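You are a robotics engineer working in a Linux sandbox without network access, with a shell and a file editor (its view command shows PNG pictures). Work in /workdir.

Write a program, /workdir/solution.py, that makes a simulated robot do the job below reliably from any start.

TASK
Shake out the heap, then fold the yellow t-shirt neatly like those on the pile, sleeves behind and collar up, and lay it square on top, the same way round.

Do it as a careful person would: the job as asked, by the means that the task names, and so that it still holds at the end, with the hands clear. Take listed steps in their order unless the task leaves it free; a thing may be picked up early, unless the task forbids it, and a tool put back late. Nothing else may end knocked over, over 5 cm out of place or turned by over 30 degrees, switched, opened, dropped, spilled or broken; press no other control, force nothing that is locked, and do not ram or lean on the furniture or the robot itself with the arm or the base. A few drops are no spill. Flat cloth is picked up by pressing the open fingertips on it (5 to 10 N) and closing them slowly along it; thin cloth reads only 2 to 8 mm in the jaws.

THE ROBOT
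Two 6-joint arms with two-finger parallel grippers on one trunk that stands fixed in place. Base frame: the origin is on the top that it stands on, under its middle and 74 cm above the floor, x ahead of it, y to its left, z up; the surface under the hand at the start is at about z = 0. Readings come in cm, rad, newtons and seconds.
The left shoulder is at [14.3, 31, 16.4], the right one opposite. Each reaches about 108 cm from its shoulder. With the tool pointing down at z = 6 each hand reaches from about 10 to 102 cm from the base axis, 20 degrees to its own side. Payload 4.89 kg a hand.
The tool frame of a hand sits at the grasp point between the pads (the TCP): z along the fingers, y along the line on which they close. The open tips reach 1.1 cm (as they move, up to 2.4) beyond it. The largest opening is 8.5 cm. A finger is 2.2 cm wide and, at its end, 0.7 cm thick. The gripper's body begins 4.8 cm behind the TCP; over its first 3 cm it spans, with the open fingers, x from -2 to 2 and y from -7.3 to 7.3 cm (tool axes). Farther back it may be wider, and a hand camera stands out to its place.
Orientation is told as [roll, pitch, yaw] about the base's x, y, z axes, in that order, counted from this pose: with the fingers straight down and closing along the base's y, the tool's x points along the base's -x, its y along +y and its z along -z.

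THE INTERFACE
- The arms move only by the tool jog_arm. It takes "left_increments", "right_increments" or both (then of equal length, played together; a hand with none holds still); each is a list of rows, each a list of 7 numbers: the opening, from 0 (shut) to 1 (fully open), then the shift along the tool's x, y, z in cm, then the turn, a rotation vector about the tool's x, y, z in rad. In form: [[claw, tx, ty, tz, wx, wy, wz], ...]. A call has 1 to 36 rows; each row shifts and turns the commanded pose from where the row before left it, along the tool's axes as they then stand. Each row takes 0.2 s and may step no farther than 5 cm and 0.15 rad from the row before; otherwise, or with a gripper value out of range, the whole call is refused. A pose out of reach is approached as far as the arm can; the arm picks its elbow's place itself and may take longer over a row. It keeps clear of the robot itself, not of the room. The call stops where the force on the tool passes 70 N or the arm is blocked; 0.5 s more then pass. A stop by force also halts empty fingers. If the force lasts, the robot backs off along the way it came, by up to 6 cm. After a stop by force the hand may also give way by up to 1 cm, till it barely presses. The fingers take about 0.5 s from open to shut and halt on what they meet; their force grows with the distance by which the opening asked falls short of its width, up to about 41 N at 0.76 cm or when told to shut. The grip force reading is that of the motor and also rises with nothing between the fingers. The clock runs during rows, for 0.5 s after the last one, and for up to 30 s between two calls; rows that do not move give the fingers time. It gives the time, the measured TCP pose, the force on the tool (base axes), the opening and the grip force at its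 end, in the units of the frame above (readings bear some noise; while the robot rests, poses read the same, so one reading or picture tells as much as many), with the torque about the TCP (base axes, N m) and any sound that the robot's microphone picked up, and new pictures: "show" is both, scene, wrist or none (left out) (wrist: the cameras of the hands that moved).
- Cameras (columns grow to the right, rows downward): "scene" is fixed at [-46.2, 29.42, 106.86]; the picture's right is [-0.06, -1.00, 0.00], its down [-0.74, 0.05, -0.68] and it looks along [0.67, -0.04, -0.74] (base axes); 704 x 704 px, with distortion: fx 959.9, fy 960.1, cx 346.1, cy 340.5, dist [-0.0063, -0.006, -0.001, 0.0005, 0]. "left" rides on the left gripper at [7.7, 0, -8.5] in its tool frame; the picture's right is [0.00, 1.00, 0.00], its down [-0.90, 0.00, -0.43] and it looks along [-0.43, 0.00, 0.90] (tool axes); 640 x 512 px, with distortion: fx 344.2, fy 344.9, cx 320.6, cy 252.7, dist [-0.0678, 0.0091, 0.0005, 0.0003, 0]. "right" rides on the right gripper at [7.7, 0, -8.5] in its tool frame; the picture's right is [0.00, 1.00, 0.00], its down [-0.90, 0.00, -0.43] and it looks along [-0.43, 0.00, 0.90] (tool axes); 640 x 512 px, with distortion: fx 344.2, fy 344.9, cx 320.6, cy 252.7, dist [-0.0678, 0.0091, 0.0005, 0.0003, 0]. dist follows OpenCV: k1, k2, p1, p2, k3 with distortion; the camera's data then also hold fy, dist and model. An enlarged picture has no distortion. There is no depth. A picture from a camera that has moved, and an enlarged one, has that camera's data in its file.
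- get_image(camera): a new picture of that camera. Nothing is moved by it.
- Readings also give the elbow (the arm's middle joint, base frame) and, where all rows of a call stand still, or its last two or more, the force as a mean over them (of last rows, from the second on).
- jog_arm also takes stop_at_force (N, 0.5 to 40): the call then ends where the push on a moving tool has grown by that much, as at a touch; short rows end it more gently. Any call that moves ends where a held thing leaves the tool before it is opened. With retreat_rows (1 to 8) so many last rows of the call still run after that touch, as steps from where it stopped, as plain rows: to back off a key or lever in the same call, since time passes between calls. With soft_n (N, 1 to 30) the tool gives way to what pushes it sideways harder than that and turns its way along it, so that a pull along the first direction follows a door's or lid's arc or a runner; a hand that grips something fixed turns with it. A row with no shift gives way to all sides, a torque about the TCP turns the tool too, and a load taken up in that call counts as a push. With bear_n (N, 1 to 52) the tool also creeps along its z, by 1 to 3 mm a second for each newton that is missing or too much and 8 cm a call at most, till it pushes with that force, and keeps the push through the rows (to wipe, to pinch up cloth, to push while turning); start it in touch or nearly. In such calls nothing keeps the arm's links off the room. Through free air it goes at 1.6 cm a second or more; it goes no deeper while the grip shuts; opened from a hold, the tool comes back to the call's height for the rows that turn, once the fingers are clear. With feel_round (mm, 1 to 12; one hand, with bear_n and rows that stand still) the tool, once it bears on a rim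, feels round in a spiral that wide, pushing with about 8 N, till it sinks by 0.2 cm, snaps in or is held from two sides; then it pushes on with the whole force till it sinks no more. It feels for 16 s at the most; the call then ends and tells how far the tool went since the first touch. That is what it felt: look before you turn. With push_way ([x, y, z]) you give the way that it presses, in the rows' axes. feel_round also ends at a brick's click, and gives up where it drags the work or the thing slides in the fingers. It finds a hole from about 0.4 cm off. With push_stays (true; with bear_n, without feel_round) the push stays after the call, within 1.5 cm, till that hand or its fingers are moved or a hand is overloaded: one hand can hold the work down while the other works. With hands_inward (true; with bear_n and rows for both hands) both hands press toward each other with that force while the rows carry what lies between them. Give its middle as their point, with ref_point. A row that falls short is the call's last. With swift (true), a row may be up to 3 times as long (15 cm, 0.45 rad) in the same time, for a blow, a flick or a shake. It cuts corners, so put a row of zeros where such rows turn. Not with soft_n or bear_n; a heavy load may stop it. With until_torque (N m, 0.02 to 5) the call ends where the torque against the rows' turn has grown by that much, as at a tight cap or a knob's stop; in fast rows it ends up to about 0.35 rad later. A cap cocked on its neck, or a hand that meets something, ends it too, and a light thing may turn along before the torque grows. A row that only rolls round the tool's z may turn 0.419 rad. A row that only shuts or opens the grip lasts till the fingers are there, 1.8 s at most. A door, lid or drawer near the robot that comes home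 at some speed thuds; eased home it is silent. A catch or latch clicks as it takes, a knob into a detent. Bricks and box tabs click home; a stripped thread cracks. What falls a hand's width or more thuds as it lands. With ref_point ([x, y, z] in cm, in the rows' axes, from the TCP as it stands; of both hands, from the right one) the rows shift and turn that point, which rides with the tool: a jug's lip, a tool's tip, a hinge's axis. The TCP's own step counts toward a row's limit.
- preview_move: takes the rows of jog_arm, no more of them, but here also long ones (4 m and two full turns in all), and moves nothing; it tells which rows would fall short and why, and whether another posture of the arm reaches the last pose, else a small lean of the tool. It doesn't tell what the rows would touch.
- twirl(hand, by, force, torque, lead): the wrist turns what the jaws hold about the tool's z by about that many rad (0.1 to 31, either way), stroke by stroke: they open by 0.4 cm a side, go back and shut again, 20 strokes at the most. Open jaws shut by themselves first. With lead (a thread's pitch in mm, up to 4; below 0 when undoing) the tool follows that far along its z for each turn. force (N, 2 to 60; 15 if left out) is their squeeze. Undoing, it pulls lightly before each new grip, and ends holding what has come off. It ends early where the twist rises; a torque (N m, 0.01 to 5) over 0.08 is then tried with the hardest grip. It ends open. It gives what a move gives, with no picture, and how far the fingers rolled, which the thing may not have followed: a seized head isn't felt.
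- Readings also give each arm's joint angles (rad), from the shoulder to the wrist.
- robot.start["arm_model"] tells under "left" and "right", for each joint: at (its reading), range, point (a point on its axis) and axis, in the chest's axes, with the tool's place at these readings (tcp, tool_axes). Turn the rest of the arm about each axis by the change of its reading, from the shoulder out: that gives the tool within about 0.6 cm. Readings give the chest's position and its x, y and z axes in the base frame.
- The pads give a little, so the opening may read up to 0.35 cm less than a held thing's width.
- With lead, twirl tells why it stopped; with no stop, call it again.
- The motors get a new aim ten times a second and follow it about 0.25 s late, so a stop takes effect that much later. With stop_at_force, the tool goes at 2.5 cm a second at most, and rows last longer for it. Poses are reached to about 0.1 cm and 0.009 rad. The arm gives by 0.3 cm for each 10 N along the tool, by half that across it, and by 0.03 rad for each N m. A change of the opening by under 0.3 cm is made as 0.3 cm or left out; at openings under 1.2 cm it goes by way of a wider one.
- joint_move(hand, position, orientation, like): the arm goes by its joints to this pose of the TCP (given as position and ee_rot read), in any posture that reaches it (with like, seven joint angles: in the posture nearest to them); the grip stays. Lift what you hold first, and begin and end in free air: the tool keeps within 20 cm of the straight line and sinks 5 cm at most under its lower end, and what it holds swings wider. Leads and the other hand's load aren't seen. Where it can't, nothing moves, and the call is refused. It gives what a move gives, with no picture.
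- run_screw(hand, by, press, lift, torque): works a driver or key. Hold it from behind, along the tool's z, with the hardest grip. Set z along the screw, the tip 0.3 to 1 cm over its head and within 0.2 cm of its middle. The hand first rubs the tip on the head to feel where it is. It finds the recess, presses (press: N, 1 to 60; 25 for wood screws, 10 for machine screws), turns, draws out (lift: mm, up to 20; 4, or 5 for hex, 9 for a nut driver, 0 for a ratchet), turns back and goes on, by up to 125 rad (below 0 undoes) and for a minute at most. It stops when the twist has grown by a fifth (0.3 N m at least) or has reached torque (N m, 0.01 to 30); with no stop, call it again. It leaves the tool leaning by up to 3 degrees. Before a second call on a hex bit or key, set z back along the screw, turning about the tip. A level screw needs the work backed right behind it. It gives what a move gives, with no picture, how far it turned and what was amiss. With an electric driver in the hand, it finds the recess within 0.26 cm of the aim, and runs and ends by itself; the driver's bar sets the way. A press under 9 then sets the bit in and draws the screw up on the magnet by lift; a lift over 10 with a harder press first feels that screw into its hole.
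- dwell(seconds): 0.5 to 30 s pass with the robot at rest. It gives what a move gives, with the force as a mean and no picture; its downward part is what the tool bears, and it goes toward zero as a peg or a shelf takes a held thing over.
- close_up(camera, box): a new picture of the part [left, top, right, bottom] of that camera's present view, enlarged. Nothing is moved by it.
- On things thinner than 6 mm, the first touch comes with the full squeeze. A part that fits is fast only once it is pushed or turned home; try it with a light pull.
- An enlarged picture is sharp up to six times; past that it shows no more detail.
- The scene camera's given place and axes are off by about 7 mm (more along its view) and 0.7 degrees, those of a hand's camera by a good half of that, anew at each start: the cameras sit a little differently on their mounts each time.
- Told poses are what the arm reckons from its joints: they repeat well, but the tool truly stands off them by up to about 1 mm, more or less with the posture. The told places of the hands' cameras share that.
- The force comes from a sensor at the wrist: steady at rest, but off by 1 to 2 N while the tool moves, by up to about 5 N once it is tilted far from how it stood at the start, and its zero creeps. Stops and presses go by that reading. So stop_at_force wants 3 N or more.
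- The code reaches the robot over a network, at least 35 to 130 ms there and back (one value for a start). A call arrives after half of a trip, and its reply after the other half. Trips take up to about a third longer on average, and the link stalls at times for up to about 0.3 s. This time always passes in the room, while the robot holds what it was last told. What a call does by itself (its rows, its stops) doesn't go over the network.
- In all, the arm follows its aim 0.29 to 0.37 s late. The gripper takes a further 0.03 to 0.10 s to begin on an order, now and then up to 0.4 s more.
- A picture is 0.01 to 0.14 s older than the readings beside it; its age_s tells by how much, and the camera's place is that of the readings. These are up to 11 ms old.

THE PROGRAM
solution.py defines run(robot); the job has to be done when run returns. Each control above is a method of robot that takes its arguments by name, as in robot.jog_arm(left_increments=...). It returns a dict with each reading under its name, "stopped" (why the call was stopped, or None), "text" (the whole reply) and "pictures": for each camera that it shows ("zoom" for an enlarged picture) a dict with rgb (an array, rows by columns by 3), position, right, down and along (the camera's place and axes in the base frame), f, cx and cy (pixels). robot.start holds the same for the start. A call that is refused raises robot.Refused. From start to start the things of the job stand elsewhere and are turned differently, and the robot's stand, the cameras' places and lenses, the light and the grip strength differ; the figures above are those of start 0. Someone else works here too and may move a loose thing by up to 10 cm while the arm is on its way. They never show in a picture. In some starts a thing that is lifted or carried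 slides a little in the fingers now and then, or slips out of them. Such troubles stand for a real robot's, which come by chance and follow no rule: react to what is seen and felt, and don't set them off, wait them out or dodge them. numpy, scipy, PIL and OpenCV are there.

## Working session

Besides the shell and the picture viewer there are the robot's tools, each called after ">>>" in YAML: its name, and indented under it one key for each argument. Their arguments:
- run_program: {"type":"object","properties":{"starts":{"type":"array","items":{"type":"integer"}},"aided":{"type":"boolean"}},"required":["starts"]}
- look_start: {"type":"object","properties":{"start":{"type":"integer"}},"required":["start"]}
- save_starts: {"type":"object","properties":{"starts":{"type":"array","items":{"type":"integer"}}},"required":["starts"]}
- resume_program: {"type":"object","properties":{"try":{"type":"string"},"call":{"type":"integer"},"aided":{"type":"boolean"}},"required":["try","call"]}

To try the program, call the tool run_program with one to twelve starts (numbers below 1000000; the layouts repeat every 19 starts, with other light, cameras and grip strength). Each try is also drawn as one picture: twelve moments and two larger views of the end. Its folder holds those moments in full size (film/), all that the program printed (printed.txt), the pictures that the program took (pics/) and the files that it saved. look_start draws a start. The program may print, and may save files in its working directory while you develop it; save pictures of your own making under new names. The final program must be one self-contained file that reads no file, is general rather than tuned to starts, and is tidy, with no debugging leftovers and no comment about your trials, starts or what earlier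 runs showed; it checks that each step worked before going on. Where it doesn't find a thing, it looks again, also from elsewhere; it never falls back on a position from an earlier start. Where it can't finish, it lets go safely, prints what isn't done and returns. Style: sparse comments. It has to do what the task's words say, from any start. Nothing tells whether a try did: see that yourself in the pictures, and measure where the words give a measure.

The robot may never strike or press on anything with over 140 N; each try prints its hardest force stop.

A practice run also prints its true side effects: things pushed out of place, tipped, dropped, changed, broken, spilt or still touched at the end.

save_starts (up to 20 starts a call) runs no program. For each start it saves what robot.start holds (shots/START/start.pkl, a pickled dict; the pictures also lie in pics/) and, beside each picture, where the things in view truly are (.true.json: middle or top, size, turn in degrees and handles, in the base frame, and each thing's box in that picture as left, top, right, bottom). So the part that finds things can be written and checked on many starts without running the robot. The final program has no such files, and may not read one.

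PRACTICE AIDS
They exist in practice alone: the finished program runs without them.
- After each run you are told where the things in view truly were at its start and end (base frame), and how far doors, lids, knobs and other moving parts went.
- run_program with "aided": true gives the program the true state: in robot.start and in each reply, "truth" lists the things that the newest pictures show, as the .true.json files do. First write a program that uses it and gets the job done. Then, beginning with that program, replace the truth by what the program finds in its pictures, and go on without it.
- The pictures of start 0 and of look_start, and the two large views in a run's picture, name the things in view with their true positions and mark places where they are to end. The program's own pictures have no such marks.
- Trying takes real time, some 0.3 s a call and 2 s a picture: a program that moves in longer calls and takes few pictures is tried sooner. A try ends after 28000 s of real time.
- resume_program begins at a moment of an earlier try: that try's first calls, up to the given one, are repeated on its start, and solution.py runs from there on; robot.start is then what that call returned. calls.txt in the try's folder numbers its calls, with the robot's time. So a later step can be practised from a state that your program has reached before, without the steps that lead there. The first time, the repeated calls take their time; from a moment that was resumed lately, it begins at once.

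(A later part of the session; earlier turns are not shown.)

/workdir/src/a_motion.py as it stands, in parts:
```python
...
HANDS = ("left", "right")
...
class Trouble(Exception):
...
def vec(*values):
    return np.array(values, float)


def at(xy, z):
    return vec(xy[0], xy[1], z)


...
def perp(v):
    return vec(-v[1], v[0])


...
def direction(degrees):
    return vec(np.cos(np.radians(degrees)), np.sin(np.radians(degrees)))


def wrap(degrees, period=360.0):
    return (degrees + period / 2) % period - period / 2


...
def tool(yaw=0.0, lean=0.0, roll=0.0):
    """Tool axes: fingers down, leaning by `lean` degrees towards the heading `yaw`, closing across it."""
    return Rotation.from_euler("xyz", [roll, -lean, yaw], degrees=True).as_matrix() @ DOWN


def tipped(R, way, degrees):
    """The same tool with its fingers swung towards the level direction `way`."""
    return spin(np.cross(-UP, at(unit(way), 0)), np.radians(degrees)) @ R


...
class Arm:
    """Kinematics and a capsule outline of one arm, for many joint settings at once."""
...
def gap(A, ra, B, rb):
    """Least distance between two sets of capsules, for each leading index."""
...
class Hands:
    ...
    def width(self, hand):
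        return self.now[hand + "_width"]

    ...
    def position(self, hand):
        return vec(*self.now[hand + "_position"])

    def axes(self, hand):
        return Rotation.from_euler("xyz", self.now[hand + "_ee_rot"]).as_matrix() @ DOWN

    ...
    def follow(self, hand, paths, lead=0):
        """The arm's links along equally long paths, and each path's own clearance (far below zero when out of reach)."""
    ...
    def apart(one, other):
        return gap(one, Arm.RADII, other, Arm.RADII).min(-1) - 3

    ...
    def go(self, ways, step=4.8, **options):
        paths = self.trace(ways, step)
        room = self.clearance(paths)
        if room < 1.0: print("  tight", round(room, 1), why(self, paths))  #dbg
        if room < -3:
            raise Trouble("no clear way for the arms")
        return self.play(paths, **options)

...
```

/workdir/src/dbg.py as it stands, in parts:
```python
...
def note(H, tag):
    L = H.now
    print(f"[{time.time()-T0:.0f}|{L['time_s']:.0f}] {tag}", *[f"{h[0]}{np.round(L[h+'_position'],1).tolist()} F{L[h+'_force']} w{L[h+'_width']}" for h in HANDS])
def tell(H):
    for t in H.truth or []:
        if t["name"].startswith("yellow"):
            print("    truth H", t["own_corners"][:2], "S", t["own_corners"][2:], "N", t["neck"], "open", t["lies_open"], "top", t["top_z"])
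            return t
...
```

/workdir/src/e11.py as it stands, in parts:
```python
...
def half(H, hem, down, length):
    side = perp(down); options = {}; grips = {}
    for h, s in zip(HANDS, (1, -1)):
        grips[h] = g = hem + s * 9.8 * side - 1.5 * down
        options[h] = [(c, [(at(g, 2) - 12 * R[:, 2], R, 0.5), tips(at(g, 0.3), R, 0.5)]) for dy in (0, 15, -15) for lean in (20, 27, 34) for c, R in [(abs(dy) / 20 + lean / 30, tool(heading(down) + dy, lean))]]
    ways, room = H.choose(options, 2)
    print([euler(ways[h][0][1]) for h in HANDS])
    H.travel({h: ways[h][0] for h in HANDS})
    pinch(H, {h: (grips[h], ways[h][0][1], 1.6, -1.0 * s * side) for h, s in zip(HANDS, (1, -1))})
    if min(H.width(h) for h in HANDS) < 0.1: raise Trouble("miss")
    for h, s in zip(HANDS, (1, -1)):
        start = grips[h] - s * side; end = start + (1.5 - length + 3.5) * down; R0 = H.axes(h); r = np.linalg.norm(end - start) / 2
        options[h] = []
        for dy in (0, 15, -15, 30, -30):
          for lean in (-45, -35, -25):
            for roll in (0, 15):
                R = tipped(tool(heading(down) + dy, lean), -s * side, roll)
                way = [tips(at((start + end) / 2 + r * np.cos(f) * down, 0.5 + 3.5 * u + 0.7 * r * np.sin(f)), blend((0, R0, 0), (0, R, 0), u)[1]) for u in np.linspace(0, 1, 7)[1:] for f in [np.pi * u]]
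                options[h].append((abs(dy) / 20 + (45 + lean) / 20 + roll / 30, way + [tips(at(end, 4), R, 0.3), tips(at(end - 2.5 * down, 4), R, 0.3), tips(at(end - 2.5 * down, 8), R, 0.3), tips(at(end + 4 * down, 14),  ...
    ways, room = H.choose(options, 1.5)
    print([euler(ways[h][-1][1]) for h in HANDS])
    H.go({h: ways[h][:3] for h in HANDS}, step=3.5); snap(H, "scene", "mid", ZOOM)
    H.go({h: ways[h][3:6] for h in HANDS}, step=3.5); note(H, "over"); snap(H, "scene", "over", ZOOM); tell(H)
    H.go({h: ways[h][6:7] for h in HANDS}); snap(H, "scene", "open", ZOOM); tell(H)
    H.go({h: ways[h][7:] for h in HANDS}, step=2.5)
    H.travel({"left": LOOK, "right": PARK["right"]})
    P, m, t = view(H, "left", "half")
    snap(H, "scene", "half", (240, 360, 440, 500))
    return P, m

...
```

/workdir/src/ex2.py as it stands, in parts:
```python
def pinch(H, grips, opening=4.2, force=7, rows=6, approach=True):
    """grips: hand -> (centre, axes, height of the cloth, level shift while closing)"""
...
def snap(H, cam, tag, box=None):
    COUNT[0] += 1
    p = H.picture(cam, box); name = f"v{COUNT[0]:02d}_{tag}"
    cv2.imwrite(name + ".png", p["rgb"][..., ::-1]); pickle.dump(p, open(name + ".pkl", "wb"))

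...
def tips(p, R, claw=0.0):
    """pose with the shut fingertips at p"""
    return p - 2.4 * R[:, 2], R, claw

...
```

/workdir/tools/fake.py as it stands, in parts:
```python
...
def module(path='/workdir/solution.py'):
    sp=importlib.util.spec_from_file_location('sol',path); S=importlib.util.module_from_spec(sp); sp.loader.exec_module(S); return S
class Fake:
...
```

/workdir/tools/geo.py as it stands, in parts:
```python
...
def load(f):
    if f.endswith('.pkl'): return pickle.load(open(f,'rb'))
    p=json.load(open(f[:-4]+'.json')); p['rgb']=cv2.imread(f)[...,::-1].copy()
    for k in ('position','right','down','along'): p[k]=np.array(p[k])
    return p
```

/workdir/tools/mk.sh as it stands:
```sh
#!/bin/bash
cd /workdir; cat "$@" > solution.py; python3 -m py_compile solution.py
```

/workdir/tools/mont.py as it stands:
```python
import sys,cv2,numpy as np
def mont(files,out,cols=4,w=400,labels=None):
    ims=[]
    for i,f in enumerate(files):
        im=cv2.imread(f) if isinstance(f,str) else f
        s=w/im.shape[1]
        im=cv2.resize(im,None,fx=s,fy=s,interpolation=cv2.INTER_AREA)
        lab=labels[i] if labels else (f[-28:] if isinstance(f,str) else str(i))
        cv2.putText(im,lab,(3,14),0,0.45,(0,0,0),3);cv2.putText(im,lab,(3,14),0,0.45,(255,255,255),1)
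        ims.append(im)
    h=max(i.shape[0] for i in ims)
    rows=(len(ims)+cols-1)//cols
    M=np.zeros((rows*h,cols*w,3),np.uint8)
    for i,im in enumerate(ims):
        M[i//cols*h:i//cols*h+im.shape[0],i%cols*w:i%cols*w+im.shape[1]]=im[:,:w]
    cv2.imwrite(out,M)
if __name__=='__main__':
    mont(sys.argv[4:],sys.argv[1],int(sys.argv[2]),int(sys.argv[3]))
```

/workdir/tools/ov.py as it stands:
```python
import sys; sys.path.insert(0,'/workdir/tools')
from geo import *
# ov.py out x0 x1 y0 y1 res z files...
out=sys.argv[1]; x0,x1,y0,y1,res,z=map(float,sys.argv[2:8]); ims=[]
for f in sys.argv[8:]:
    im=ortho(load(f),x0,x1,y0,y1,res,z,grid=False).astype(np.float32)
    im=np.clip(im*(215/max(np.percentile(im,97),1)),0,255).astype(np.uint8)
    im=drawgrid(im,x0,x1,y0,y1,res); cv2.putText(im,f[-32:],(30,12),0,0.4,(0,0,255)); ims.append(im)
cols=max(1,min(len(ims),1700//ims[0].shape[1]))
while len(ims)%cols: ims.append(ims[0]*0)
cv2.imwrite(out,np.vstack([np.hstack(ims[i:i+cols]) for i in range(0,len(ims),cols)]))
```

```bash
cd /workdir; ls runs/013_start14/film; python3 - <<'E'
import cv2,glob
fs=sorted(glob.glob('runs/013_start14/film/*'))
print([(f,cv2.imread(f).shape) for f in fs[-3:]])
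E
```

```text
00_182s.png
01_182s.png
02_182s.png
03_195s.png
04_195s.png
05_195s.png
06_195s.png
07_195s.png
08_195s.png
09_195s.png
10_195s.png
11_195s.png
[('runs/013_start14/film/09_195s.png', (400, 640, 3)), ('runs/013_start14/film/10_195s.png', (400, 640, 3)), ('runs/013_start14/film/11_195s.png', (400, 640, 3))]
```

View /workdir/runs/013_start14/film.png

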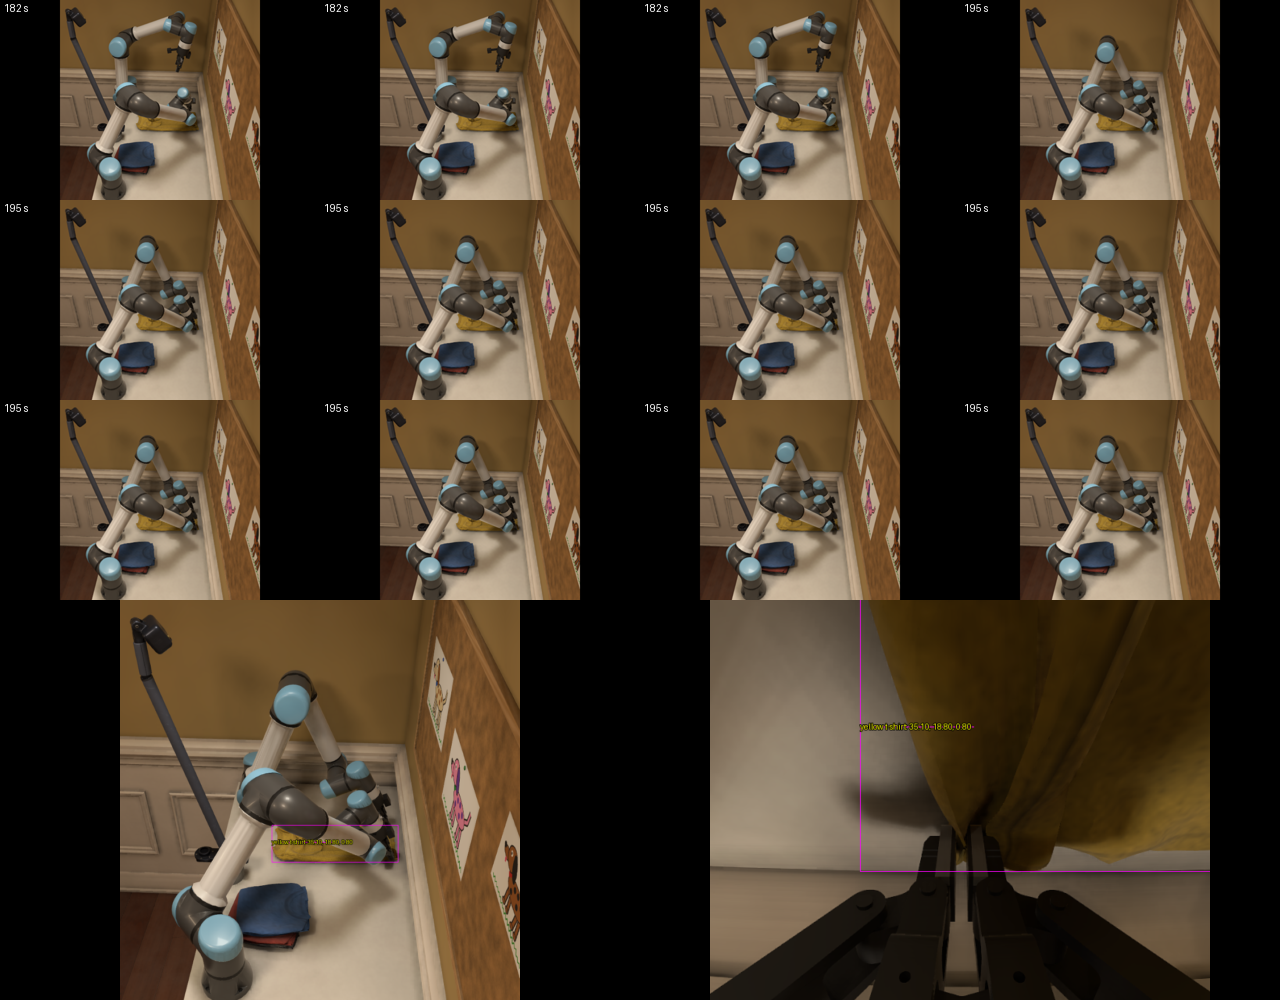

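```bash
cd /workdir; tail -5 runs/013_start14/calls.txt; python3 - <<'E'
s=open('src/e11.py').read()
i=s.index('    for h, s in zip(HANDS, (1, -1)):\n        grips[h]'); j=s.index('    for h, s in zip(HANDS, (1, -1)):\n        start')
s=s[:i]+'''    for h, s in zip(HANDS, (1, -1)): grips[h] = hem + s * 9.8 * side - 1.5 * down
    H.claw = {h: 0.0 for h in HANDS}
    snap(H, "left", "pinch")
    H.go({h: [(H.position(h) + vec(-0.5, 0, 2.5),)] for h in HANDS}); note(H, "lifted"); t = snap(H, "left", "lift"); t = tell(H); snap(H, "right", "lift")
    if H.width("left") < 0.1 and max(t["own_corners"][0][2], 0) < 2.5:
        R = H.axes("left"); g = vec(56.8, 28.6)
        H.go({"left": [(None, None, 0.5)]}); snap(H, "left", "again")
        pinch(H, {"left": (g, R, 1.6, -0.5 * side)}, force=10); snap(H, "left", "pinch2")
        if H.width("left") < 0.1: raise Trouble("miss")
'''+s[j:]
open('src/e12.py','w').write(s)
E
tools/mk.sh src/a_motion.py src/b_see.py src/dbg.py src/ex2.py src/e12.py; grep -n "def half" -A22 solution.py | head -40
```

```text
79 182.1 s get_image
80 183.6 s jog_arm
81 185.4 s jog_arm
82 186.8 s jog_arm
83 194.8 s jog_arm
505:def half(H, hem, down, length):
506-    side = perp(down); options = {}; grips = {}
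507-    for h, s in zip(HANDS, (1, -1)): grips[h] = hem + s * 9.8 * side - 1.5 * down
508-    H.claw = {h: 0.0 for h in HANDS}
509-    snap(H, "left", "pinch")
510-    H.go({h: [(H.position(h) + vec(-0.5, 0, 2.5),)] for h in HANDS}); note(H, "lifted"); t = snap(H, "left", "lift"); t = tell(H); snap(H, "right", "lift")
511-    if H.width("left") < 0.1 and max(t["own_corners"][0][2], 0) < 2.5:
512-        R = H.axes("left"); g = vec(56.8, 28.6)
513-        H.go({"left": [(None, None, 0.5)]}); snap(H, "left", "again")
514-        pinch(H, {"left": (g, R, 1.6, -0.5 * side)}, force=10); snap(H, "left", "pinch2")
515-        if H.width("left") < 0.1: raise Trouble("miss")
516-    for h, s in zip(HANDS, (1, -1)):
517-        start = grips[h] - s * side; end = start + (1.5 - length + 3.5) * down; R0 = H.axes(h); r = np.linalg.norm(end - start) / 2
518-        options[h] = []
519-        for dy in (0, 15, -15, 30, -30):
520-          for lean in (-45, -35, -25):
521-            for roll in (0, 15):
522-                R = tipped(tool(heading(down) + dy, lean), -s * side, roll)
523-                way = [tips(at((start + end) / 2 + r * np.cos(f) * down, 0.5 + 3.5 * u + 0.7 * r * np.sin(f)), blend((0, R0, 0), (0, R, 0), u)[1]) for u in np.linspace(0, 1, 7)[1:] for f in [np.pi * u]]
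524-                options[h].append((abs(dy) / 20 + (45 + lean) / 20 + roll / 30, way + [tips(at(end, 4), R, 0.3), tips(at(end - 2.5 * down, 4), R, 0.3), tips(at(end - 2.5 * down, 8), R, 0.3), tips(at(end + 4 * down, 14), R, 0.3)]))
525-    ways, room = H.choose(options, 1.5)
526-    print([euler(ways[h][-1][1]) for h in HANDS])
527-    H.go({h: ways[h][:3] for h in HANDS}, step=3.5); snap(H, "scene", "mid", ZOOM)
```

>>> resume_program:
  try: "013_start14"
  call: 83
  aided: true

```text
start 14: the program ran to its end; ended at 244 s after 39 calls; force stops 0; side effects: none; picture: runs/014_start14/film.png
truly, at the start (base frame, cm): yellow t-shirt middle [30.5, 26.7, 3.5], its own corners (two of the hem, then the upper outer ends) [[22.4, 27.7, 0.2], [30.2, 29.0, 0.1], [31.4, 16.7, 0.1], [24.9, 34.4, 0.3]], the middle of its top edge [39.3, 20.8, 0.2], 17% lying open; folded blue t-shirt middle [14.9, -19.7, 5.2], turned -96.0 degrees; folded red t-shirt middle [15.0, -20.8, 3.1], turned -95.0 degrees
truly, at the end (base frame, cm): yellow t-shirt middle [24.7, -16.5, 7.6], its own corners (two of the hem, then the upper outer ends) [[30.4, -5.2, 0.3], [27.6, -6.8, 2.0], [31.0, -19.5, 4.2], [31.6, -13.5, 5.8]], the middle of its top edge [35.8, -19.7, 7.5], 23% lying open; folded blue t-shirt middle [15.8, -18.9, 5.2], turned -81.0 degrees; folded red t-shirt middle [15.0, -20.8, 3.1], turned -95.0 degrees; folded grey t-shirt middle [15.6, -20.4, 1.0], turned -97.0 degrees
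[115|196] lifted l[56.5, 28.2, 5.3] F[0.9, 0.2, 0.3] w0.0 r[56.6, 10.5, 5.1] F[-0.5, 0.1, -1.1] w0.48
    truth H [[58.6, 25.2, 1.7], [59.7, 12.6, 2.3]] S [[23.9, 17.7, 1.0], [23.5, 18.0, 3.1]] N [14.9, 18.3, 0.2] open 0.54 top 4.1
[169|202] pinched in 3.4 l[56.6, 28.2, 2.9] F[-2.1, 0.2, 10.3] w0.3 r[56.6, 10.5, 5.2] F[-0.5, -0.1, -0.9] w0.48
    choose: room 2.0 cost 0.0
[array([ 0., 45.,  1.]), array([ 0., 45.,  1.])]
[230|208] over l[18.8, 27.8, 5.8] F[0.5, 0.4, 0.8] w0.3 r[19.1, 10.3, 5.7] F[2.1, 0.9, -0.1] w0.48
    truth H [[18.0, 26.4, 3.1], [19.3, 11.7, 3.0]] S [[23.7, 17.8, 0.9], [22.8, 17.5, 2.4]] N [14.9, 18.3, 0.2] open 0.23 top 6.9
    truth H [[18.1, 25.8, 3.1], [18.6, 13.0, 3.6]] S [[23.8, 17.8, 0.9], [22.8, 17.5, 2.4]] N [14.9, 18.2, 0.2] open 0.24 top 6.0
    truth H [[15.2, 26.0, 5.0], [16.9, 13.0, 4.6]] S [[23.7, 17.8, 0.9], [22.8, 17.5, 2.4]] N [14.9, 18.2, 0.2] open 0.25 top 5.5
    area 435
pack 11.8 32.0 [ 8.  29.5]
[329|225] pinched in 5.6 l[29.0, 19.0, 3.4] F[-0.1, 0.7, 5.9] w0.22 r[15.0, -82.0, 54.1] F[0.0, -0.1, -0.8] w2.55
  tight 0.9 (0.9, 'left', 'wall', 'el', 5)
[355|227] lifted l[27.2, 19.0, 30.2] F[0.1, 0.1, -0.8] w0.22 r[15.0, -81.9, 54.1] F[0.0, -0.2, -0.3] w2.55
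    truth H [[14.4, 20.1, 1.4], [17.4, 15.0, 2.1]] S [[27.3, 16.9, 7.0], [26.3, 18.1, 4.7]] N [30.6, 18.3, 0.6] open 0.14 top 29.2
    choose: room 4.5 cost 0.0
[ 30.   0. -81.]
    truth H [[30.6, -2.8, 0.2], [28.2, -5.8, 1.8]] S [[35.4, -18.9, 0.9], [36.3, -14.3, 0.1]] N [41.6, -17.8, 0.3] open 0.15 top 25.4
    truth H [[30.7, -2.8, 0.1], [27.9, -6.0, 1.6]] S [[33.4, -19.2, 1.5], [35.1, -13.7, 2.4]] N [39.1, -19.8, 2.2] open 0.21 top 15.3
[435|236] placed l[6.8, -20.4, 10.6] F[1.7, 0.3, 0.5] w0.22 r[15.0, -82.0, 54.1] F[0.2, 0.1, -0.6] w2.55
    truth H [[30.3, -5.2, 0.4], [27.6, -7.0, 2.0]] S [[31.1, -19.5, 4.6], [31.4, -13.5, 6.3]] N [35.4, -19.7, 8.7] open 0.23 top 13.7
    truth H [[30.4, -5.2, 0.3], [27.6, -6.8, 2.0]] S [[31.0, -19.5, 4.2], [31.6, -13.5, 5.8]] N [35.8, -19.7, 7.5] open 0.23 top 13.4
```

```bash
cd /workdir; ls runs/014_start14/*.png; python3 tools/mont.py view/m.png 4 430 runs/014_start14/v*.png
```

```text
runs/014_start14/film.png
runs/014_start14/v01_pinch.png
runs/014_start14/v02_lift.png
runs/014_start14/v03_lift.png
runs/014_start14/v04_again.png
runs/014_start14/v05_pinch2.png
runs/014_start14/v06_mid.png
runs/014_start14/v07_over.png
runs/014_start14/v08_open.png
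runs/014_start14/v09_half.png
runs/014_start14/v10_half.png
runs/014_start14/v11_pinch.png
runs/014_start14/v12_lift.png
runs/014_start14/v13_front.png
runs/014_start14/v14_front.png
runs/014_start14/v15_drape.png
runs/014_start14/v16_drape.png
runs/014_start14/v17_placed.png
runs/014_start14/v18_end.png
runs/014_start14/v19_end.png
```

View /workdir/view/m.png

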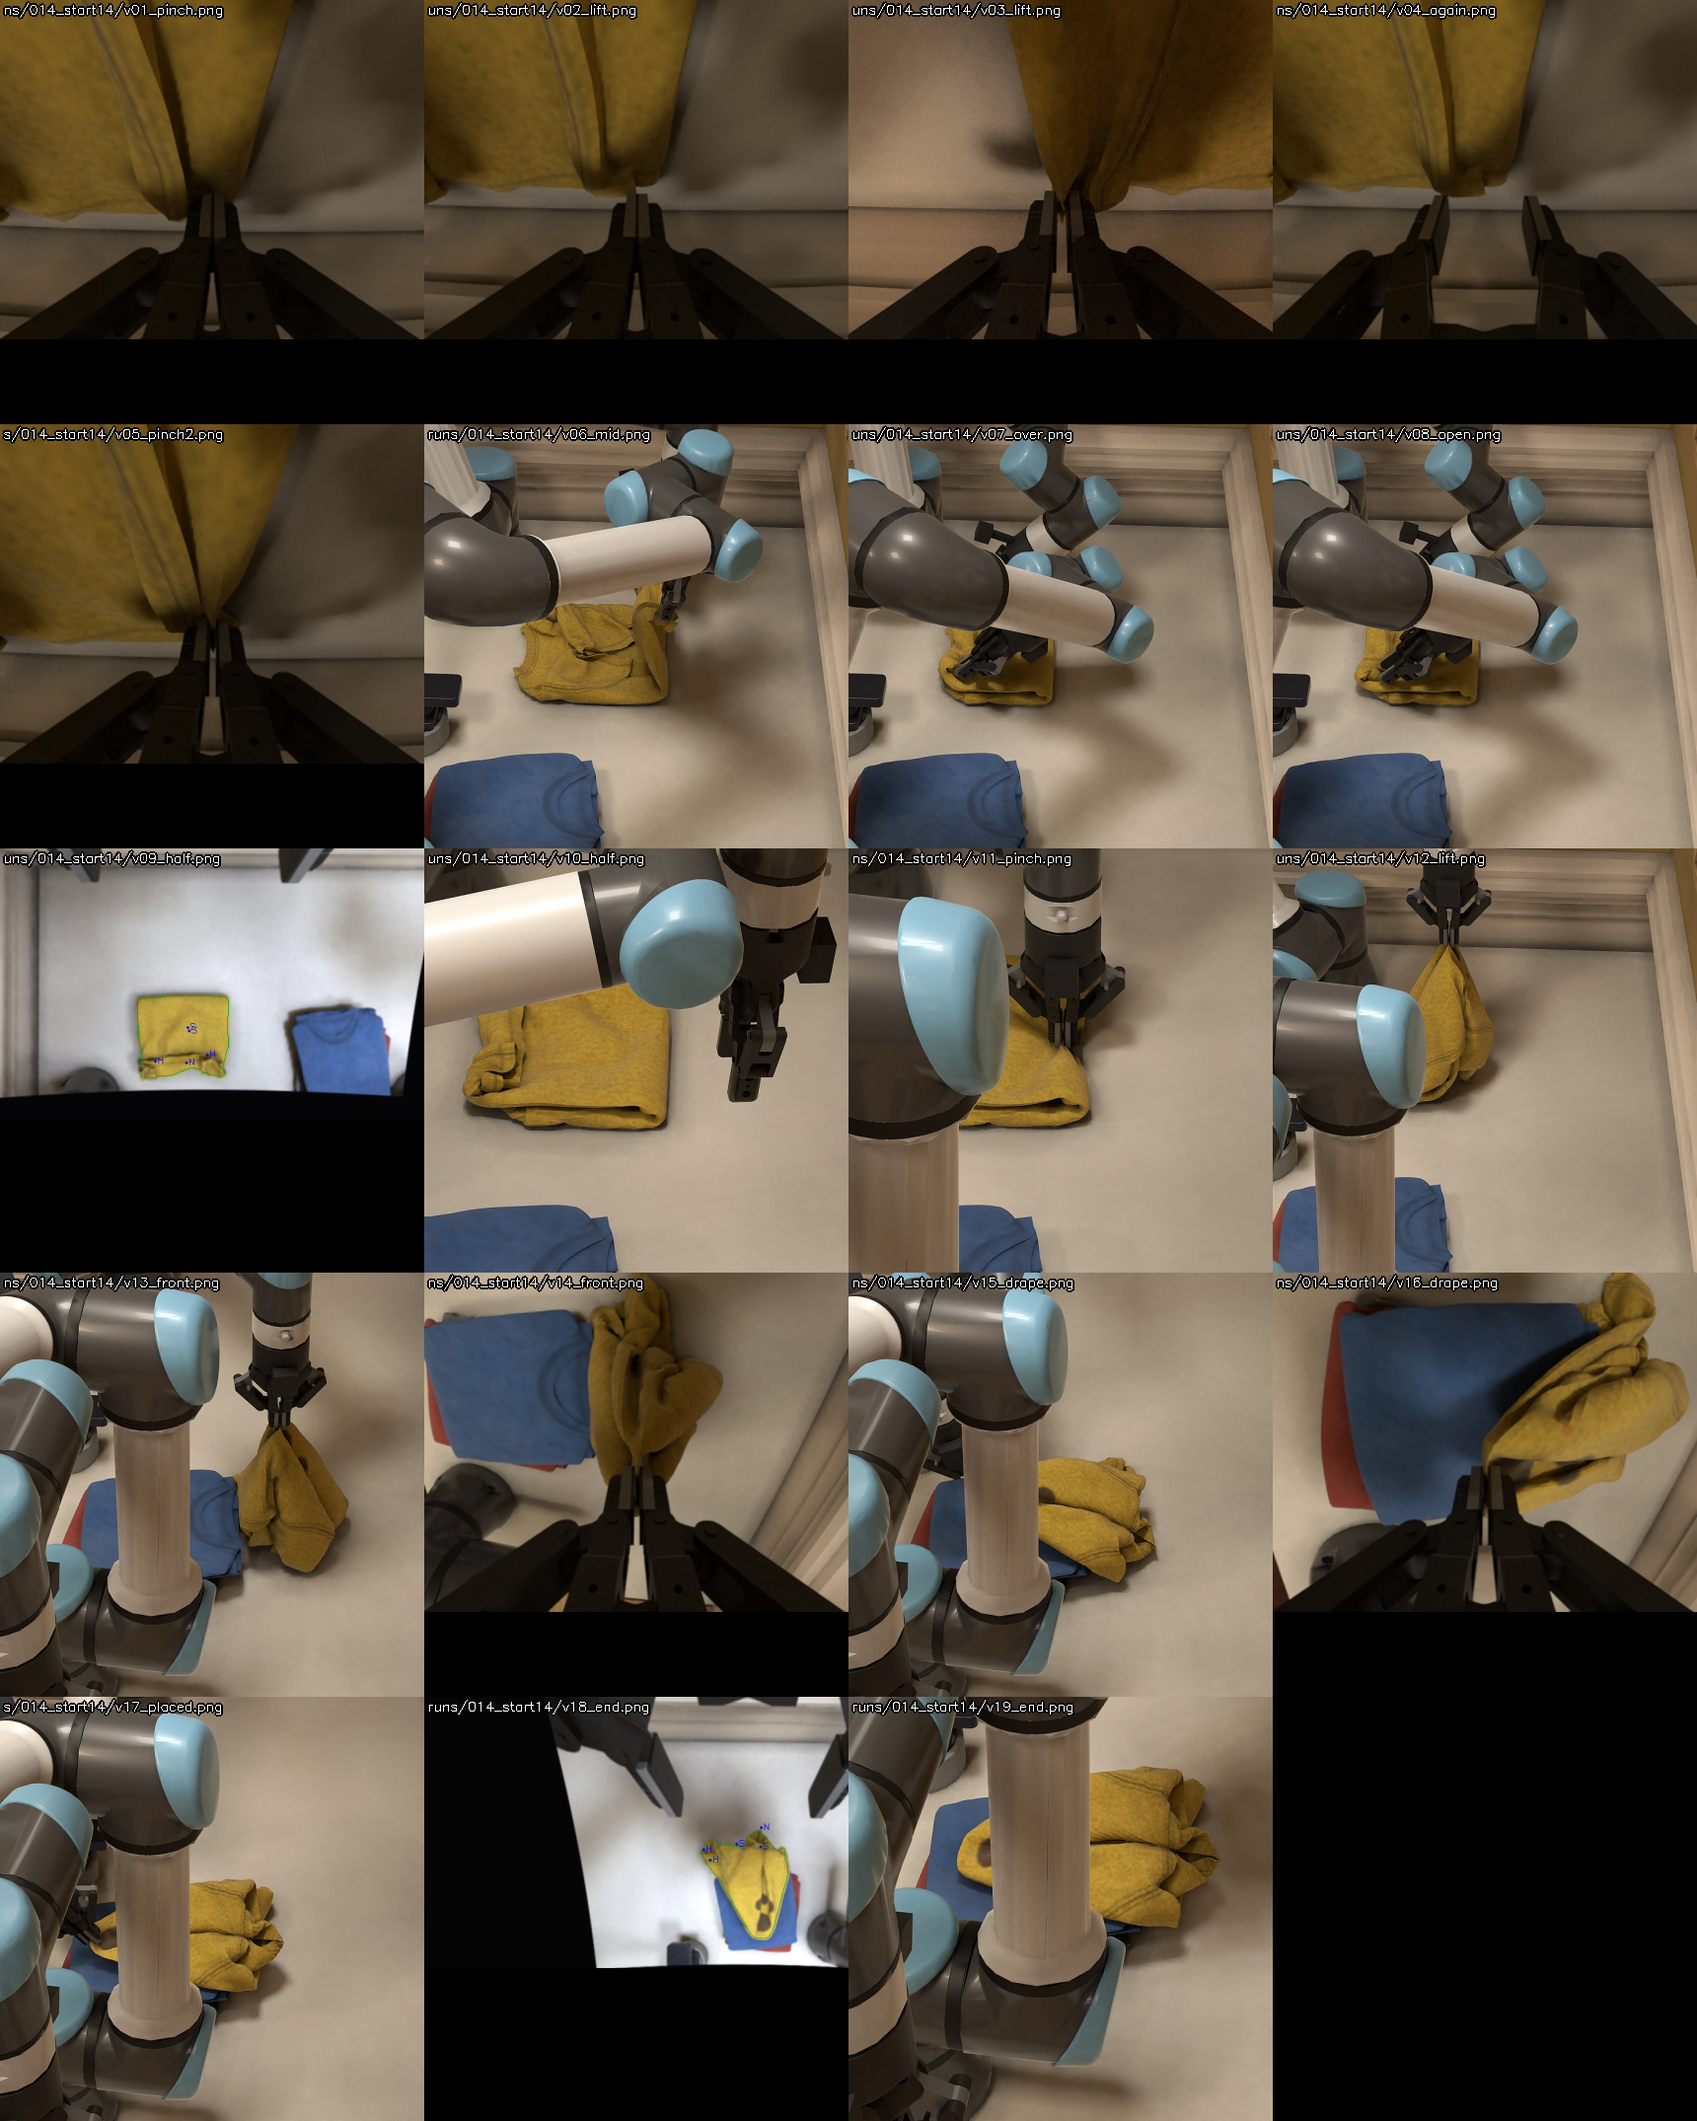

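```bash
cd /workdir; python3 - <<'E'
import pickle,numpy as np,json,glob
s=pickle.load(open('shots/14/start.pkl','rb'))
for h in ('left','right'):
    m=s['arm_model'][h]
    for k in m: print(h,k,np.round(np.array(m[k]),2).tolist())
for n in range(19):
    t=None
    for f in sorted(glob.glob(f'shots/{n}/**/*.true.json',recursive=True)):
        d=json.load(open(f)); d=d if isinstance(d,list) else d.get('things',d)
        for e in d:
            if 'blue' in e['name']: t=e
    print(n,t and {k:t[k] for k in t if k not in('box','name')})
E
```

```text
left at [-0.39, -0.47, 0.0, 1.85, 1.39, 1.57, -0.4]
left range [[-2.97, 2.97], [-1.66, 1.95], [0.0, 0.0], [0.03, 2.86], [-1.15, 4.76], [-2.97, 2.97], [-3.05, 3.05]]
left point [[6.0, 42.0, 0.0], [11.3, 29.26, 0.0], [11.3, 29.26, 0.0], [-11.35, 34.03, 37.98], [24.25, 48.83, 45.08], [29.12, 37.1, 45.08], [38.35, 40.93, 35.07]]
left axis [[0.0, 0.0, -1.0], [-0.38, 0.92, 0.0], [0.0, 0.0, 0.0], [-0.38, 0.92, 0.0], [0.38, -0.92, 0.0], [0.92, 0.38, -0.0], [0.0, 0.0, 1.0]]Traceback (most recent call last):
    return bound(*args, **kwds)
numpy._core._exceptions._UFuncOutputCastingError: Cannot cast ufunc 'multiply' output from dtype('float64') to dtype('bool') with casting rule 'same_kind'

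During handling of the above exception, another exception occurred:

Traceback (most recent call last):
  File "<stdin>", line 5, in <module>
numpy._core._exceptions._UFuncOutputCastingError: Cannot cast ufunc 'multiply' output from dtype('float64') to dtype('bool') with casting rule 'same_kind'
```

```bash
cd /workdir; python3 - <<'E'
import pickle,numpy as np,json,glob
s=pickle.load(open('shots/14/start.pkl','rb'))
m=s['arm_model']['right']
for k in m: print(k,m[k])
for n in range(19):
    t=None
    for f in sorted(glob.glob(f'shots/{n}/**/*.true.json',recursive=True)):
        d=json.load(open(f)); d=d if isinstance(d,list) else d.get('things',d)
        for e in d:
            if 'blue' in e['name']: t=e
    print(n,t and {k:t[k] for k in t if k not in('box','name','size')})
E
```

```text
at [0.72396, 0.14643, 0.0, 1.4858, 1.63276, 1.57097, 0.72466]
range [[-2.96706, 2.96706], [-1.65806, 1.95477], [0.0, 0.0], [0.03491, 2.86234], [-1.15192, 4.76475], [-2.96706, 2.96706], [-3.05433, 3.05433]]
point [[6.0, -42.0, 0.0], [-3.14, -31.66, 0.0], [-3.14, -31.66, 0.0], [10.18, -37.37, 42.05], [39.49, -11.45, 39.65], [31.08, -1.94, 39.65], [38.57, 4.69, 29.65]]
axis [[0.0, 0.0, 1.0], [-0.6624, 0.7491, 0.0], [0.0, 0.0, 0.0], [-0.6624, 0.7491, 0.0], [0.6624, -0.7491, 0.0], [-0.7491, -0.6624, -0.0006], [0.0006, 0.0003, -1.0]]
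slides [False, False, False, False, False, False, False]
tcp [38.58, 4.69, 15.45]
tool_axes [[-1.0, 0.0006, -0.0006], [0.0006, 1.0, 0.0003], [0.0006, 0.0003, -1.0]]
0 {'centre': [22.9, -15.4, 5.2], 'yaw': -59.0, 'tilt': 0, 'foot_top_z': [4.1, 6.2]}
1 {'centre': [18.0, -17.6, 5.2], 'yaw': -82.0, 'tilt': 0, 'foot_top_z': [4.1, 6.2]}
2 {'centre': [22.6, -14.1, 5.2], 'yaw': -117.0, 'tilt': 0, 'foot_top_z': [4.1, 6.2]}
3 {'centre': [28.7, -20.3, 5.2], 'yaw': -113.0, 'tilt': 0, 'foot_top_z': [4.1, 6.2]}
4 {'centre': [25.8, -21.8, 5.2], 'yaw': -78.0, 'tilt': 0, 'foot_top_z': [4.1, 6.2]}
5 None
6 {'centre': [18.9, -14.4, 5.2], 'yaw': -91.0, 'tilt': 0, 'foot_top_z': [4.1, 6.2]}
7 None
8 {'centre': [22.2, -19.1, 5.2], 'yaw': -75.0, 'tilt': 0, 'foot_top_z': [4.1, 6.2]}
9 None
10 {'centre': [24.9, -22.9, 5.2], 'yaw': -99.0, 'tilt': 0, 'foot_top_z': [4.1, 6.2]}
11 {'centre': [30.9, -27.8, 5.2], 'yaw': -96.0, 'tilt': 0, 'foot_top_z': [4.1, 6.2]}
12 {'centre': [29.8, -22.2, 5.2], 'yaw': -59.0, 'tilt': 0, 'foot_top_z': [4.1, 6.2]}
13 {'centre': [31.5, -23.2, 5.2], 'yaw': -86.0, 'tilt': 0, 'foot_top_z': [4.1, 6.2]}
14 {'centre': [14.9, -19.7, 5.2], 'yaw': -96.0, 'tilt': 0, 'foot_top_z': [4.1, 6.2]}
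15 {'centre': [27.5, -25.4, 5.2], 'yaw': -69.0, 'tilt': 0, 'foot_top_z': [4.1, 6.2]}
16 {'centre': [21.5, -21.6, 5.2], 'yaw': -94.0, 'tilt': 0, 'foot_top_z': [4.1, 6.2]}
17 {'centre': [15.7, -21.4, 5.2], 'yaw': -99.0, 'tilt': 0, 'foot_top_z': [4.1, 6.2]}
18 {'centre': [25.6, -21.0, 5.2], 'yaw': -66.0, 'tilt': 0, 'foot_top_z': [4.1, 6.2]}
```

```bash
cd /workdir; cat > /tmp/reach.py <<'E'
import sys,os,pickle; sys.path.insert(0,'/workdir/tools')
from fake import *
S=module(); from scipy.spatial.transform import Rotation
globals().update({k:getattr(S,k) for k in dir(S) if not k.startswith('_')})
F=Fake(S,14,None); H=S.Hands(F); H.walls=vec(64,55.5); H.go({"left":[(vec(40,-5,30),tool(-90),0)],"right":[(vec(40,-28,30),tool(90),0)]})
piles={0:(22.9,-15.4,31),1:(18,-17.6,8),2:(22.6,-14.1,-27),3:(28.7,-20.3,-23),4:(25.8,-21.8,12),6:(18.9,-14.4,-1),8:(22.2,-19.1,15),10:(24.9,-22.9,-9),11:(30.9,-27.8,-6),12:(29.8,-22.2,31),14:(14.9,-19.7,-6),15:(27.5,-25.4,21),16:(21.5,-21.6,-4),17:(15.7,-21.4,-9),18:(25.6,-21,24)}
import time
for n,(x,y,a) in piles.items():
  c=vec(x,y); u=direction(a); out=[]
  for half in (9.5,7):
    res={}
    for h,s in zip(HANDS,(1,-1)):
        opts=[];meta=[]
        for flip in (-90,90):
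          for tw in (0,-20,20,-40,40):
            for lean,az in [(0,0)]+[(l,z) for l in (20,35,50,62) for z in range(-180,180,20)]:
                R=tipped(tool(wrap(a+flip+tw)),direction(az),lean); p=c+s*half*perp(u)
                opts.append([tips(at(p+k*u,z),R,cl) for k,z,cl in ((-3,14,0),(-11,8.5,.3))]); meta.append((abs(tw)/25+lean/30,flip,tw,lean,az))
        L,room=H.follow(h,opts,lead=5)
        # pile clearance for shoulder housing
        g=np.array([at(c+i*u+j*perp(u),9.5) for i in np.linspace(-12,12,7) for j in np.linspace(-11,11,7)])
        pc=gap(L[:,:,1:8],Arm.RADII[1:8],np.stack([g,g],1)+[[0,0,0],[0,0,-.1]],np.zeros(len(g))).min(1)
        room=np.minimum(room,pc+1)
        cost=np.array([m[0] for m in meta]); o=np.argsort(cost-3*np.minimum(room,2))[:50]
        res[h]=(L[o],room[o],cost[o],[meta[i] for i in o])
    I,J=np.indices((50,50)).reshape(2,-1)
    room=np.minimum(np.minimum(res['left'][1][I],res['right'][1][J]),H.apart(res['left'][0][I],res['right'][0][J]))
    cost=res['left'][2][I]+res['right'][2][J]; b=np.argmin(cost-3*np.minimum(room,2))
    out.append(f"{half}: room {room[b]:.1f} (r {res['right'][1][J[b]]:.1f}) L{res['left'][3][I[b]][1:]} R{res['right'][3][J[b]][1:]}")
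  print(n,(x,y,a),*out,sep='  ')
E
time python3 /tmp/reach.py
```

```text
0  (22.9, -15.4, 31)  9.5: room 2.3 (r 6.7) L(-90, 0, 0, 0) R(90, 0, 35, -120)  7: room 2.1 (r 2.4) L(-90, 0, 20, -80) R(90, 0, 20, -160)
1  (18, -17.6, 8)  9.5: room 2.3 (r 2.3) L(-90, 0, 0, 0) R(90, 0, 50, -140)  7: room 1.5 (r 2.5) L(-90, 0, 35, -160) R(90, 0, 35, -40)
2  (22.6, -14.1, -27)  9.5: room 3.0 (r 3.2) L(-90, 0, 0, 0) R(90, 0, 0, 0)  7: room 2.3 (r 5.7) L(-90, 0, 20, -120) R(90, 0, 0, 0)
3  (28.7, -20.3, -23)  9.5: room 1.9 (r 1.9) L(-90, 0, 0, 0) R(90, 0, 20, -40)  7: room 2.2 (r 2.2) L(-90, 0, 20, -120) R(90, 0, 0, 0)
4  (25.8, -21.8, 12)  9.5: room 2.5 (r 5.3) L(-90, 0, 0, 0) R(90, 0, 50, -140)  7: room 2.0 (r 2.3) L(-90, 0, 20, -100) R(90, 0, 35, -160)
6  (18.9, -14.4, -1)  9.5: room 2.0 (r 3.0) L(-90, 0, 35, 140) R(90, 0, 35, -20)  7: room 2.3 (r 3.5) L(-90, 0, 20, -160) R(90, 0, 20, -20)
8  (22.2, -19.1, 15)  9.5: room 3.5 (r 4.2) L(-90, 0, 0, 0) R(90, 0, 50, -140)  7: room 2.1 (r 3.5) L(-90, 0, 20, -140) R(90, 0, 50, -160)
10  (24.9, -22.9, -9)  9.5: room 3.0 (r 3.0) L(-90, 0, 0, 0) R(90, 0, 62, -160)  7: room 2.6 (r 3.7) L(-90, 0, 20, -80) R(90, 0, 50, -160)
11  (30.9, -27.8, -6)  9.5: room 2.5 (r 2.6) L(-90, 0, 0, 0) R(90, 0, 35, -160)  7: room 2.2 (r 2.2) L(-90, 0, 20, -120) R(90, 0, 35, -180)
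12  (29.8, -22.2, 31)  9.5: room 2.1 (r 5.5) L(-90, 0, 35, -100) R(90, 0, 20, -100)  7: room 2.3 (r 8.0) L(-90, 0, 35, -80) R(90, 0, 35, -120)
14  (14.9, -19.7, -6)  9.5: room 2.9 (r 4.1) L(-90, 0, 20, -160) R(90, 0, 35, -60)  7: room 2.5 (r 2.5) L(-90, 0, 20, -160) R(90, 0, 35, -20)
15  (27.5, -25.4, 21)  9.5: room 2.4 (r 3.3) L(-90, 0, 35, -120) R(90, 0, 35, -120)  7: room 1.3 (r 4.9) L(-90, 0, 35, -80) R(90, 0, 50, -120)
16  (21.5, -21.6, -4)  9.5: room 2.3 (r 2.3) L(-90, 0, 20, -120) R(90, 0, 50, -60)  7: room 2.0 (r 2.0) L(-90, 0, 20, -160) R(90, 0, 50, -40)
17  (15.7, -21.4, -9)  9.5: room 3.0 (r 3.0) L(-90, 0, 20, -160) R(90, 0, 35, -60)  7: room 2.2 (r 3.6) L(-90, 0, 20, -140) R(90, 0, 35, -40)
18  (25.6, -21, 24)  9.5: room 2.8 (r 4.3) L(-90, 0, 20, -100) R(90, 0, 35, -120)  7: room 2.0 (r 3.9) L(-90, 0, 35, -120) R(90, 0, 35, -160)
real	0m29.482s
user	0m27.166s
sys	0m2.218s
```

```bash
cd /workdir; for r in 007 008 009 010; do echo == $r; cut -c1-200 runs/${r}_start14/printed.txt | grep -v choose; done; python3 tools/ov.py view/m.png 5 66 -12 50 0.1 0.6 runs/010_start14/v05_flat.pkl runs/011_start14/v06_side.pkl
```

```text
== 007
[929|116] pinched in 4.4 l[47.5, 32.2, 2.7] F[0.4, -2.3, 7.8] w0.41 r[36.6, 17.8, 2.6] F[1.0, 1.6, 6.0] w0.33
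D 18.066046243779724
[993|120] up l[45.1, 26.0, 51.6] F[0.5, -0.4, -0.1] w0.37 r[45.2, 8.0, 51.6] F[-0.1, 0.2, -0.5] w0.33
    truth H [[50.2, 25.0, 8.4], [51.0, 3.8, 6.6]] S [[40.5, 6.6, 34.9], [41.4, 31.9, 36.8]] N [42.9, 15.8, 49.2] open 0.11 top 51.9
[1137|126] laid l[18.9, 25.9, 3.5] F[0.7, -0.2, 0.9] w0.33 r[18.9, 7.8, 3.4] F[1.4, 0.8, 0.0] w0.33
    truth H [[58.2, 29.1, 1.3], [59.7, 2.2, 1.9]] S [[28.0, 6.4, 0.1], [26.9, 36.5, 1.3]] N [13.9, 15.9, 0.2] open 0.78 top 3.5
    area 1350
== 008
[186|120] pinched in 8.7 l[51.3, 34.8, 2.7] F[-1.9, 0.3, 12.8] w0.22 r[33.7, 13.1, 2.6] F[1.5, -1.5, 7.1] w0.55
[243|123] up l[45.2, 30.3, 49.8] F[0.2, 0.0, -0.4] w0.22 r[45.0, 3.5, 49.6] F[0.1, 0.0, -0.5] w0.22
    truth H [[49.8, 31.3, 6.4], [47.7, -0.2, 5.0]] S [[36.7, 1.7, 40.1], [42.1, 35.4, 39.8]] N [41.4, 16.5, 43.4] open 0.16 top 49.3
[283|127] in25 l[45.0, 30.5, 50.1] F[-0.3, -0.1, 0.0] w0.22 r[45.0, 3.5, 50.1] F[-0.4, -0.2, -0.5] w0.22
    truth H [[49.9, 25.8, 7.4], [51.5, 4.1, 5.8]] S [[43.1, -4.8, 38.9], [43.7, 33.7, 38.7]] N [41.6, 16.7, 45.1] open 0.16 top 50.8
[299|129] in25tw40 l[45.0, 30.5, 50.0] F[-0.2, 0.0, 0.1] w0.22 r[45.0, 3.5, 49.9] F[0.0, 0.3, 0.0] w0.22
    truth H [[48.5, 25.4, 7.4], [50.6, 4.2, 5.7]] S [[51.2, -1.8, 38.5], [46.2, 34.5, 38.8]] N [39.3, 16.5, 45.8] open 0.16 top 50.3
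[313|131] tw40 l[45.0, 30.5, 50.0] F[0.4, 0.0, -0.4] w0.22 r[45.0, 3.5, 50.1] F[0.4, -0.1, -0.5] w0.22
    truth H [[51.5, 29.5, 6.9], [46.8, -0.1, 5.5]] S [[49.4, -2.8, 39.2], [45.1, 36.4, 40.3]] N [39.7, 16.4, 45.0] open 0.16 top 49.5
[327|133] tw0 l[45.0, 30.5, 50.0] F[-0.1, 0.2, 0.0] w0.22 r[45.0, 3.5, 50.0] F[0.1, 0.3, -0.5] w0.22
    truth H [[49.5, 31.0, 6.6], [44.8, -0.4, 5.4]] S [[47.0, -2.7, 39.0], [41.7, 35.3, 40.1]] N [41.4, 16.6, 43.9] open 0.15 top 49.5
    truth H [[56.0, 29.5, 0.2], [50.1, 0.0, 0.1]] S [[23.4, -1.5, 0.4], [22.4, 33.3, 1.4]] N [18.9, 16.5, 6.8] open 0.68 top 11.6
[380|139] laid l[19.6, 30.5, 5.6] F[0.4, 0.0, 0.5] w0.22 r[18.0, 3.5, 3.2] F[0.8, 0.3, 0.4] w0.22
    truth H [[55.7, 29.7, 0.2], [48.3, -0.3, 0.1]] S [[21.2, -1.2, 0.1], [21.9, 33.6, 0.1]] N [14.0, 17.3, 0.2] open 0.76 top 5.2
stopped: stopped in row 1 (left hand): the arm was blocked (arm near the robot's body); the commanded pose is now the measured one
    truth H [[55.7, 29.7, 0.2], [48.3, -0.2, 0.1]] S [[21.1, -1.2, 0.1], [21.9, 33.7, 0.1]] N [13.5, 17.0, 0.2] open 0.77 top 3.7
    area 194
== 009
[63|116] pinched in 4.4 l[51.0, 34.4, 2.7] F[-1.3, -0.8, 10.0] w0.33 r[33.8, 13.1, 2.6] F[1.0, -1.0, 6.6] w0.3
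[96|119] up l[39.9, 31.9, 49.8] F[0.0, 0.0, -0.8] w0.33 r[40.0, 4.8, 49.6] F[0.2, 0.2, -0.7] w0.3
[178|128] laid l[20.9, 31.9, 3.0] F[0.8, 0.2, 1.7] w0.3 r[21.0, 5.0, 3.0] F[1.8, 0.1, 0.3] w0.3
    truth H [[59.5, 35.3, 0.5], [60.8, 1.5, 1.6]] S [[24.5, 2.8, 0.1], [22.8, 33.1, 0.1]] N [14.7, 18.2, 0.2] open 0.85 top 3.5
    area 1492
    left room 4.9 cost 1.87
    left [22.8 33.1] [ 0.37 -0.93] [28.6 44. ]
    right room 7.8 cost 0.08
    right [24.5  2.8] [0.4  0.92] [28.8 -7.4]
[362|148] pinched in 8.2 l[24.2, 31.9, 3.2] F[0.8, 0.4, 7.4] w0.78 r[25.0, 4.1, 2.9] F[1.0, 1.3, 5.3] w0.85
stopped: stopped in row 6 (right hand): the held thing left the tool; the commanded pose is now the measured one
[396|150] pulled l[29.2, 40.8, 2.9] F[0.3, 0.6, 0.2] w0.0 r[28.5, -4.9, 3.1] F[-0.5, 0.2, -0.3] w0.0
    truth H [[60.2, 34.9, 0.2], [57.4, 1.5, 1.5]] S [[25.2, 4.9, 0.1], [24.3, 36.9, 0.1]] N [21.7, 22.4, 0.5] open 0.71 top 4.2
    area 1251
== 010
[84|120] pinched in 8.6 l[50.9, 34.4, 2.8] F[0.0, 0.1, 6.6] w0.33 r[33.7, 13.2, 2.6] F[1.3, -0.7, 6.7] w0.59
[112|123] up l[40.0, 32.3, 49.8] F[0.4, 0.0, -0.3] w0.3 r[40.0, 5.0, 49.6] F[0.0, 0.0, -0.6] w0.22
[160|131] low l[25.0, 32.0, 14.0] F[0.1, 0.0, 0.9] w0.3 r[24.9, 5.0, 14.0] F[0.9, 0.5, 0.0] w0.22
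    truth H [[59.3, 35.2, 1.2], [59.5, 3.4, 1.0]] S [[26.6, -2.6, 2.6], [22.4, 37.5, 2.5]] N [20.5, 18.5, 9.4] open 0.72 top 14.4
[178|133] in l[21.5, 25.5, 3.0] F[0.4, 0.9, 1.3] w0.3 r[21.5, 11.4, 2.9] F[1.2, -0.2, 1.9] w0.22
    truth H [[58.5, 35.8, 1.3], [59.3, 3.3, 1.1]] S [[20.7, -1.2, 1.1], [21.1, 36.5, 0.1]] N [19.0, 19.2, 0.2] open 0.75 top 3.9
[201|135] out l[21.0, 32.2, 2.8] F[0.1, -0.4, 1.2] w0.3 r[21.0, 4.8, 2.8] F[1.6, 0.6, 0.1] w0.22
    truth H [[58.5, 35.8, 1.2], [59.3, 3.3, 1.1]] S [[23.5, -6.2, 1.0], [23.6, 42.4, 0.1]] N [15.4, 18.5, 0.2] open 0.86 top 4.0
    area 1528
```

View /workdir/view/m.png

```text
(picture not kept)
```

```bash
cd /workdir; sed -n 1,40p tools/geo.py; python3 tools/ov.py view/m.png 5 66 -12 50 12 0.6 runs/010_start14/v05_flat.pkl runs/011_start14/v06_side.pkl
```

```text
import numpy as np, cv2, pickle, json
def project(p, X):
    d = np.asarray(X,float) - np.asarray(p["position"])
    z = d @ np.asarray(p["along"])
    z = np.where(z>1e-3,z,np.nan)
    x, y = d @ np.asarray(p["right"]) / z, d @ np.asarray(p["down"]) / z
    if p.get("dist") is not None:
        k1, k2, p1, p2, k3 = p["dist"]
        r = x*x + y*y
        g = 1 + k1*r + k2*r*r + k3*r**3
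        x, y = x*g + 2*p1*x*y + p2*(r + 2*x*x), y*g + p1*(r + 2*y*y) + 2*p2*x*y
    return np.stack([p["cx"] + p["f"]*x, p["cy"] + p.get("fy", p["f"])*y], -1)
def ortho(p, x0=-15,x1=80,y0=-80,y1=90,res=4,z=0,grid=True):
    xs=x1-np.arange(int((x1-x0)*res))/res; ys=y1-np.arange(int((y1-y0)*res))/res
    X=np.stack(np.broadcast_arrays(xs[:,None],ys[None,:],float(z)),-1)
    uv=np.nan_to_num(project(p,X),nan=-1e4).astype(np.float32)
    im=cv2.remap(np.ascontiguousarray(p['rgb'][...,::-1]),uv[...,0],uv[...,1],cv2.INTER_LINEAR)
    return drawgrid(im,x0,x1,y0,y1,res) if grid else im
def drawgrid(im,x0,x1,y0,y1,res):
    im=im.copy()
    for x in range(int(np.ceil(x0/10))*10,int(x1),10):
        for y in range(int(np.ceil(y0/10))*10,int(y1),10):
            cv2.drawMarker(im,(int((y1-y)*res),int((x1-x)*res)),(255,255,0),cv2.MARKER_CROSS,5)
        cv2.putText(im,str(x),(0,int((x1-x)*res)+4),0,0.35,(255,255,0))
    for y in range(int(np.ceil(y0/10))*10,int(y1),10):
        cv2.putText(im,str(y),(int((y1-y)*res)-8,im.shape[0]-3),0,0.35,(255,255,0))
    return im
def load(f):
    if f.endswith('.pkl'): return pickle.load(open(f,'rb'))
    p=json.load(open(f[:-4]+'.json')); p['rgb']=cv2.imread(f)[...,::-1].copy()
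    for k in ('position','right','down','along'): p[k]=np.array(p[k])
    return p
```

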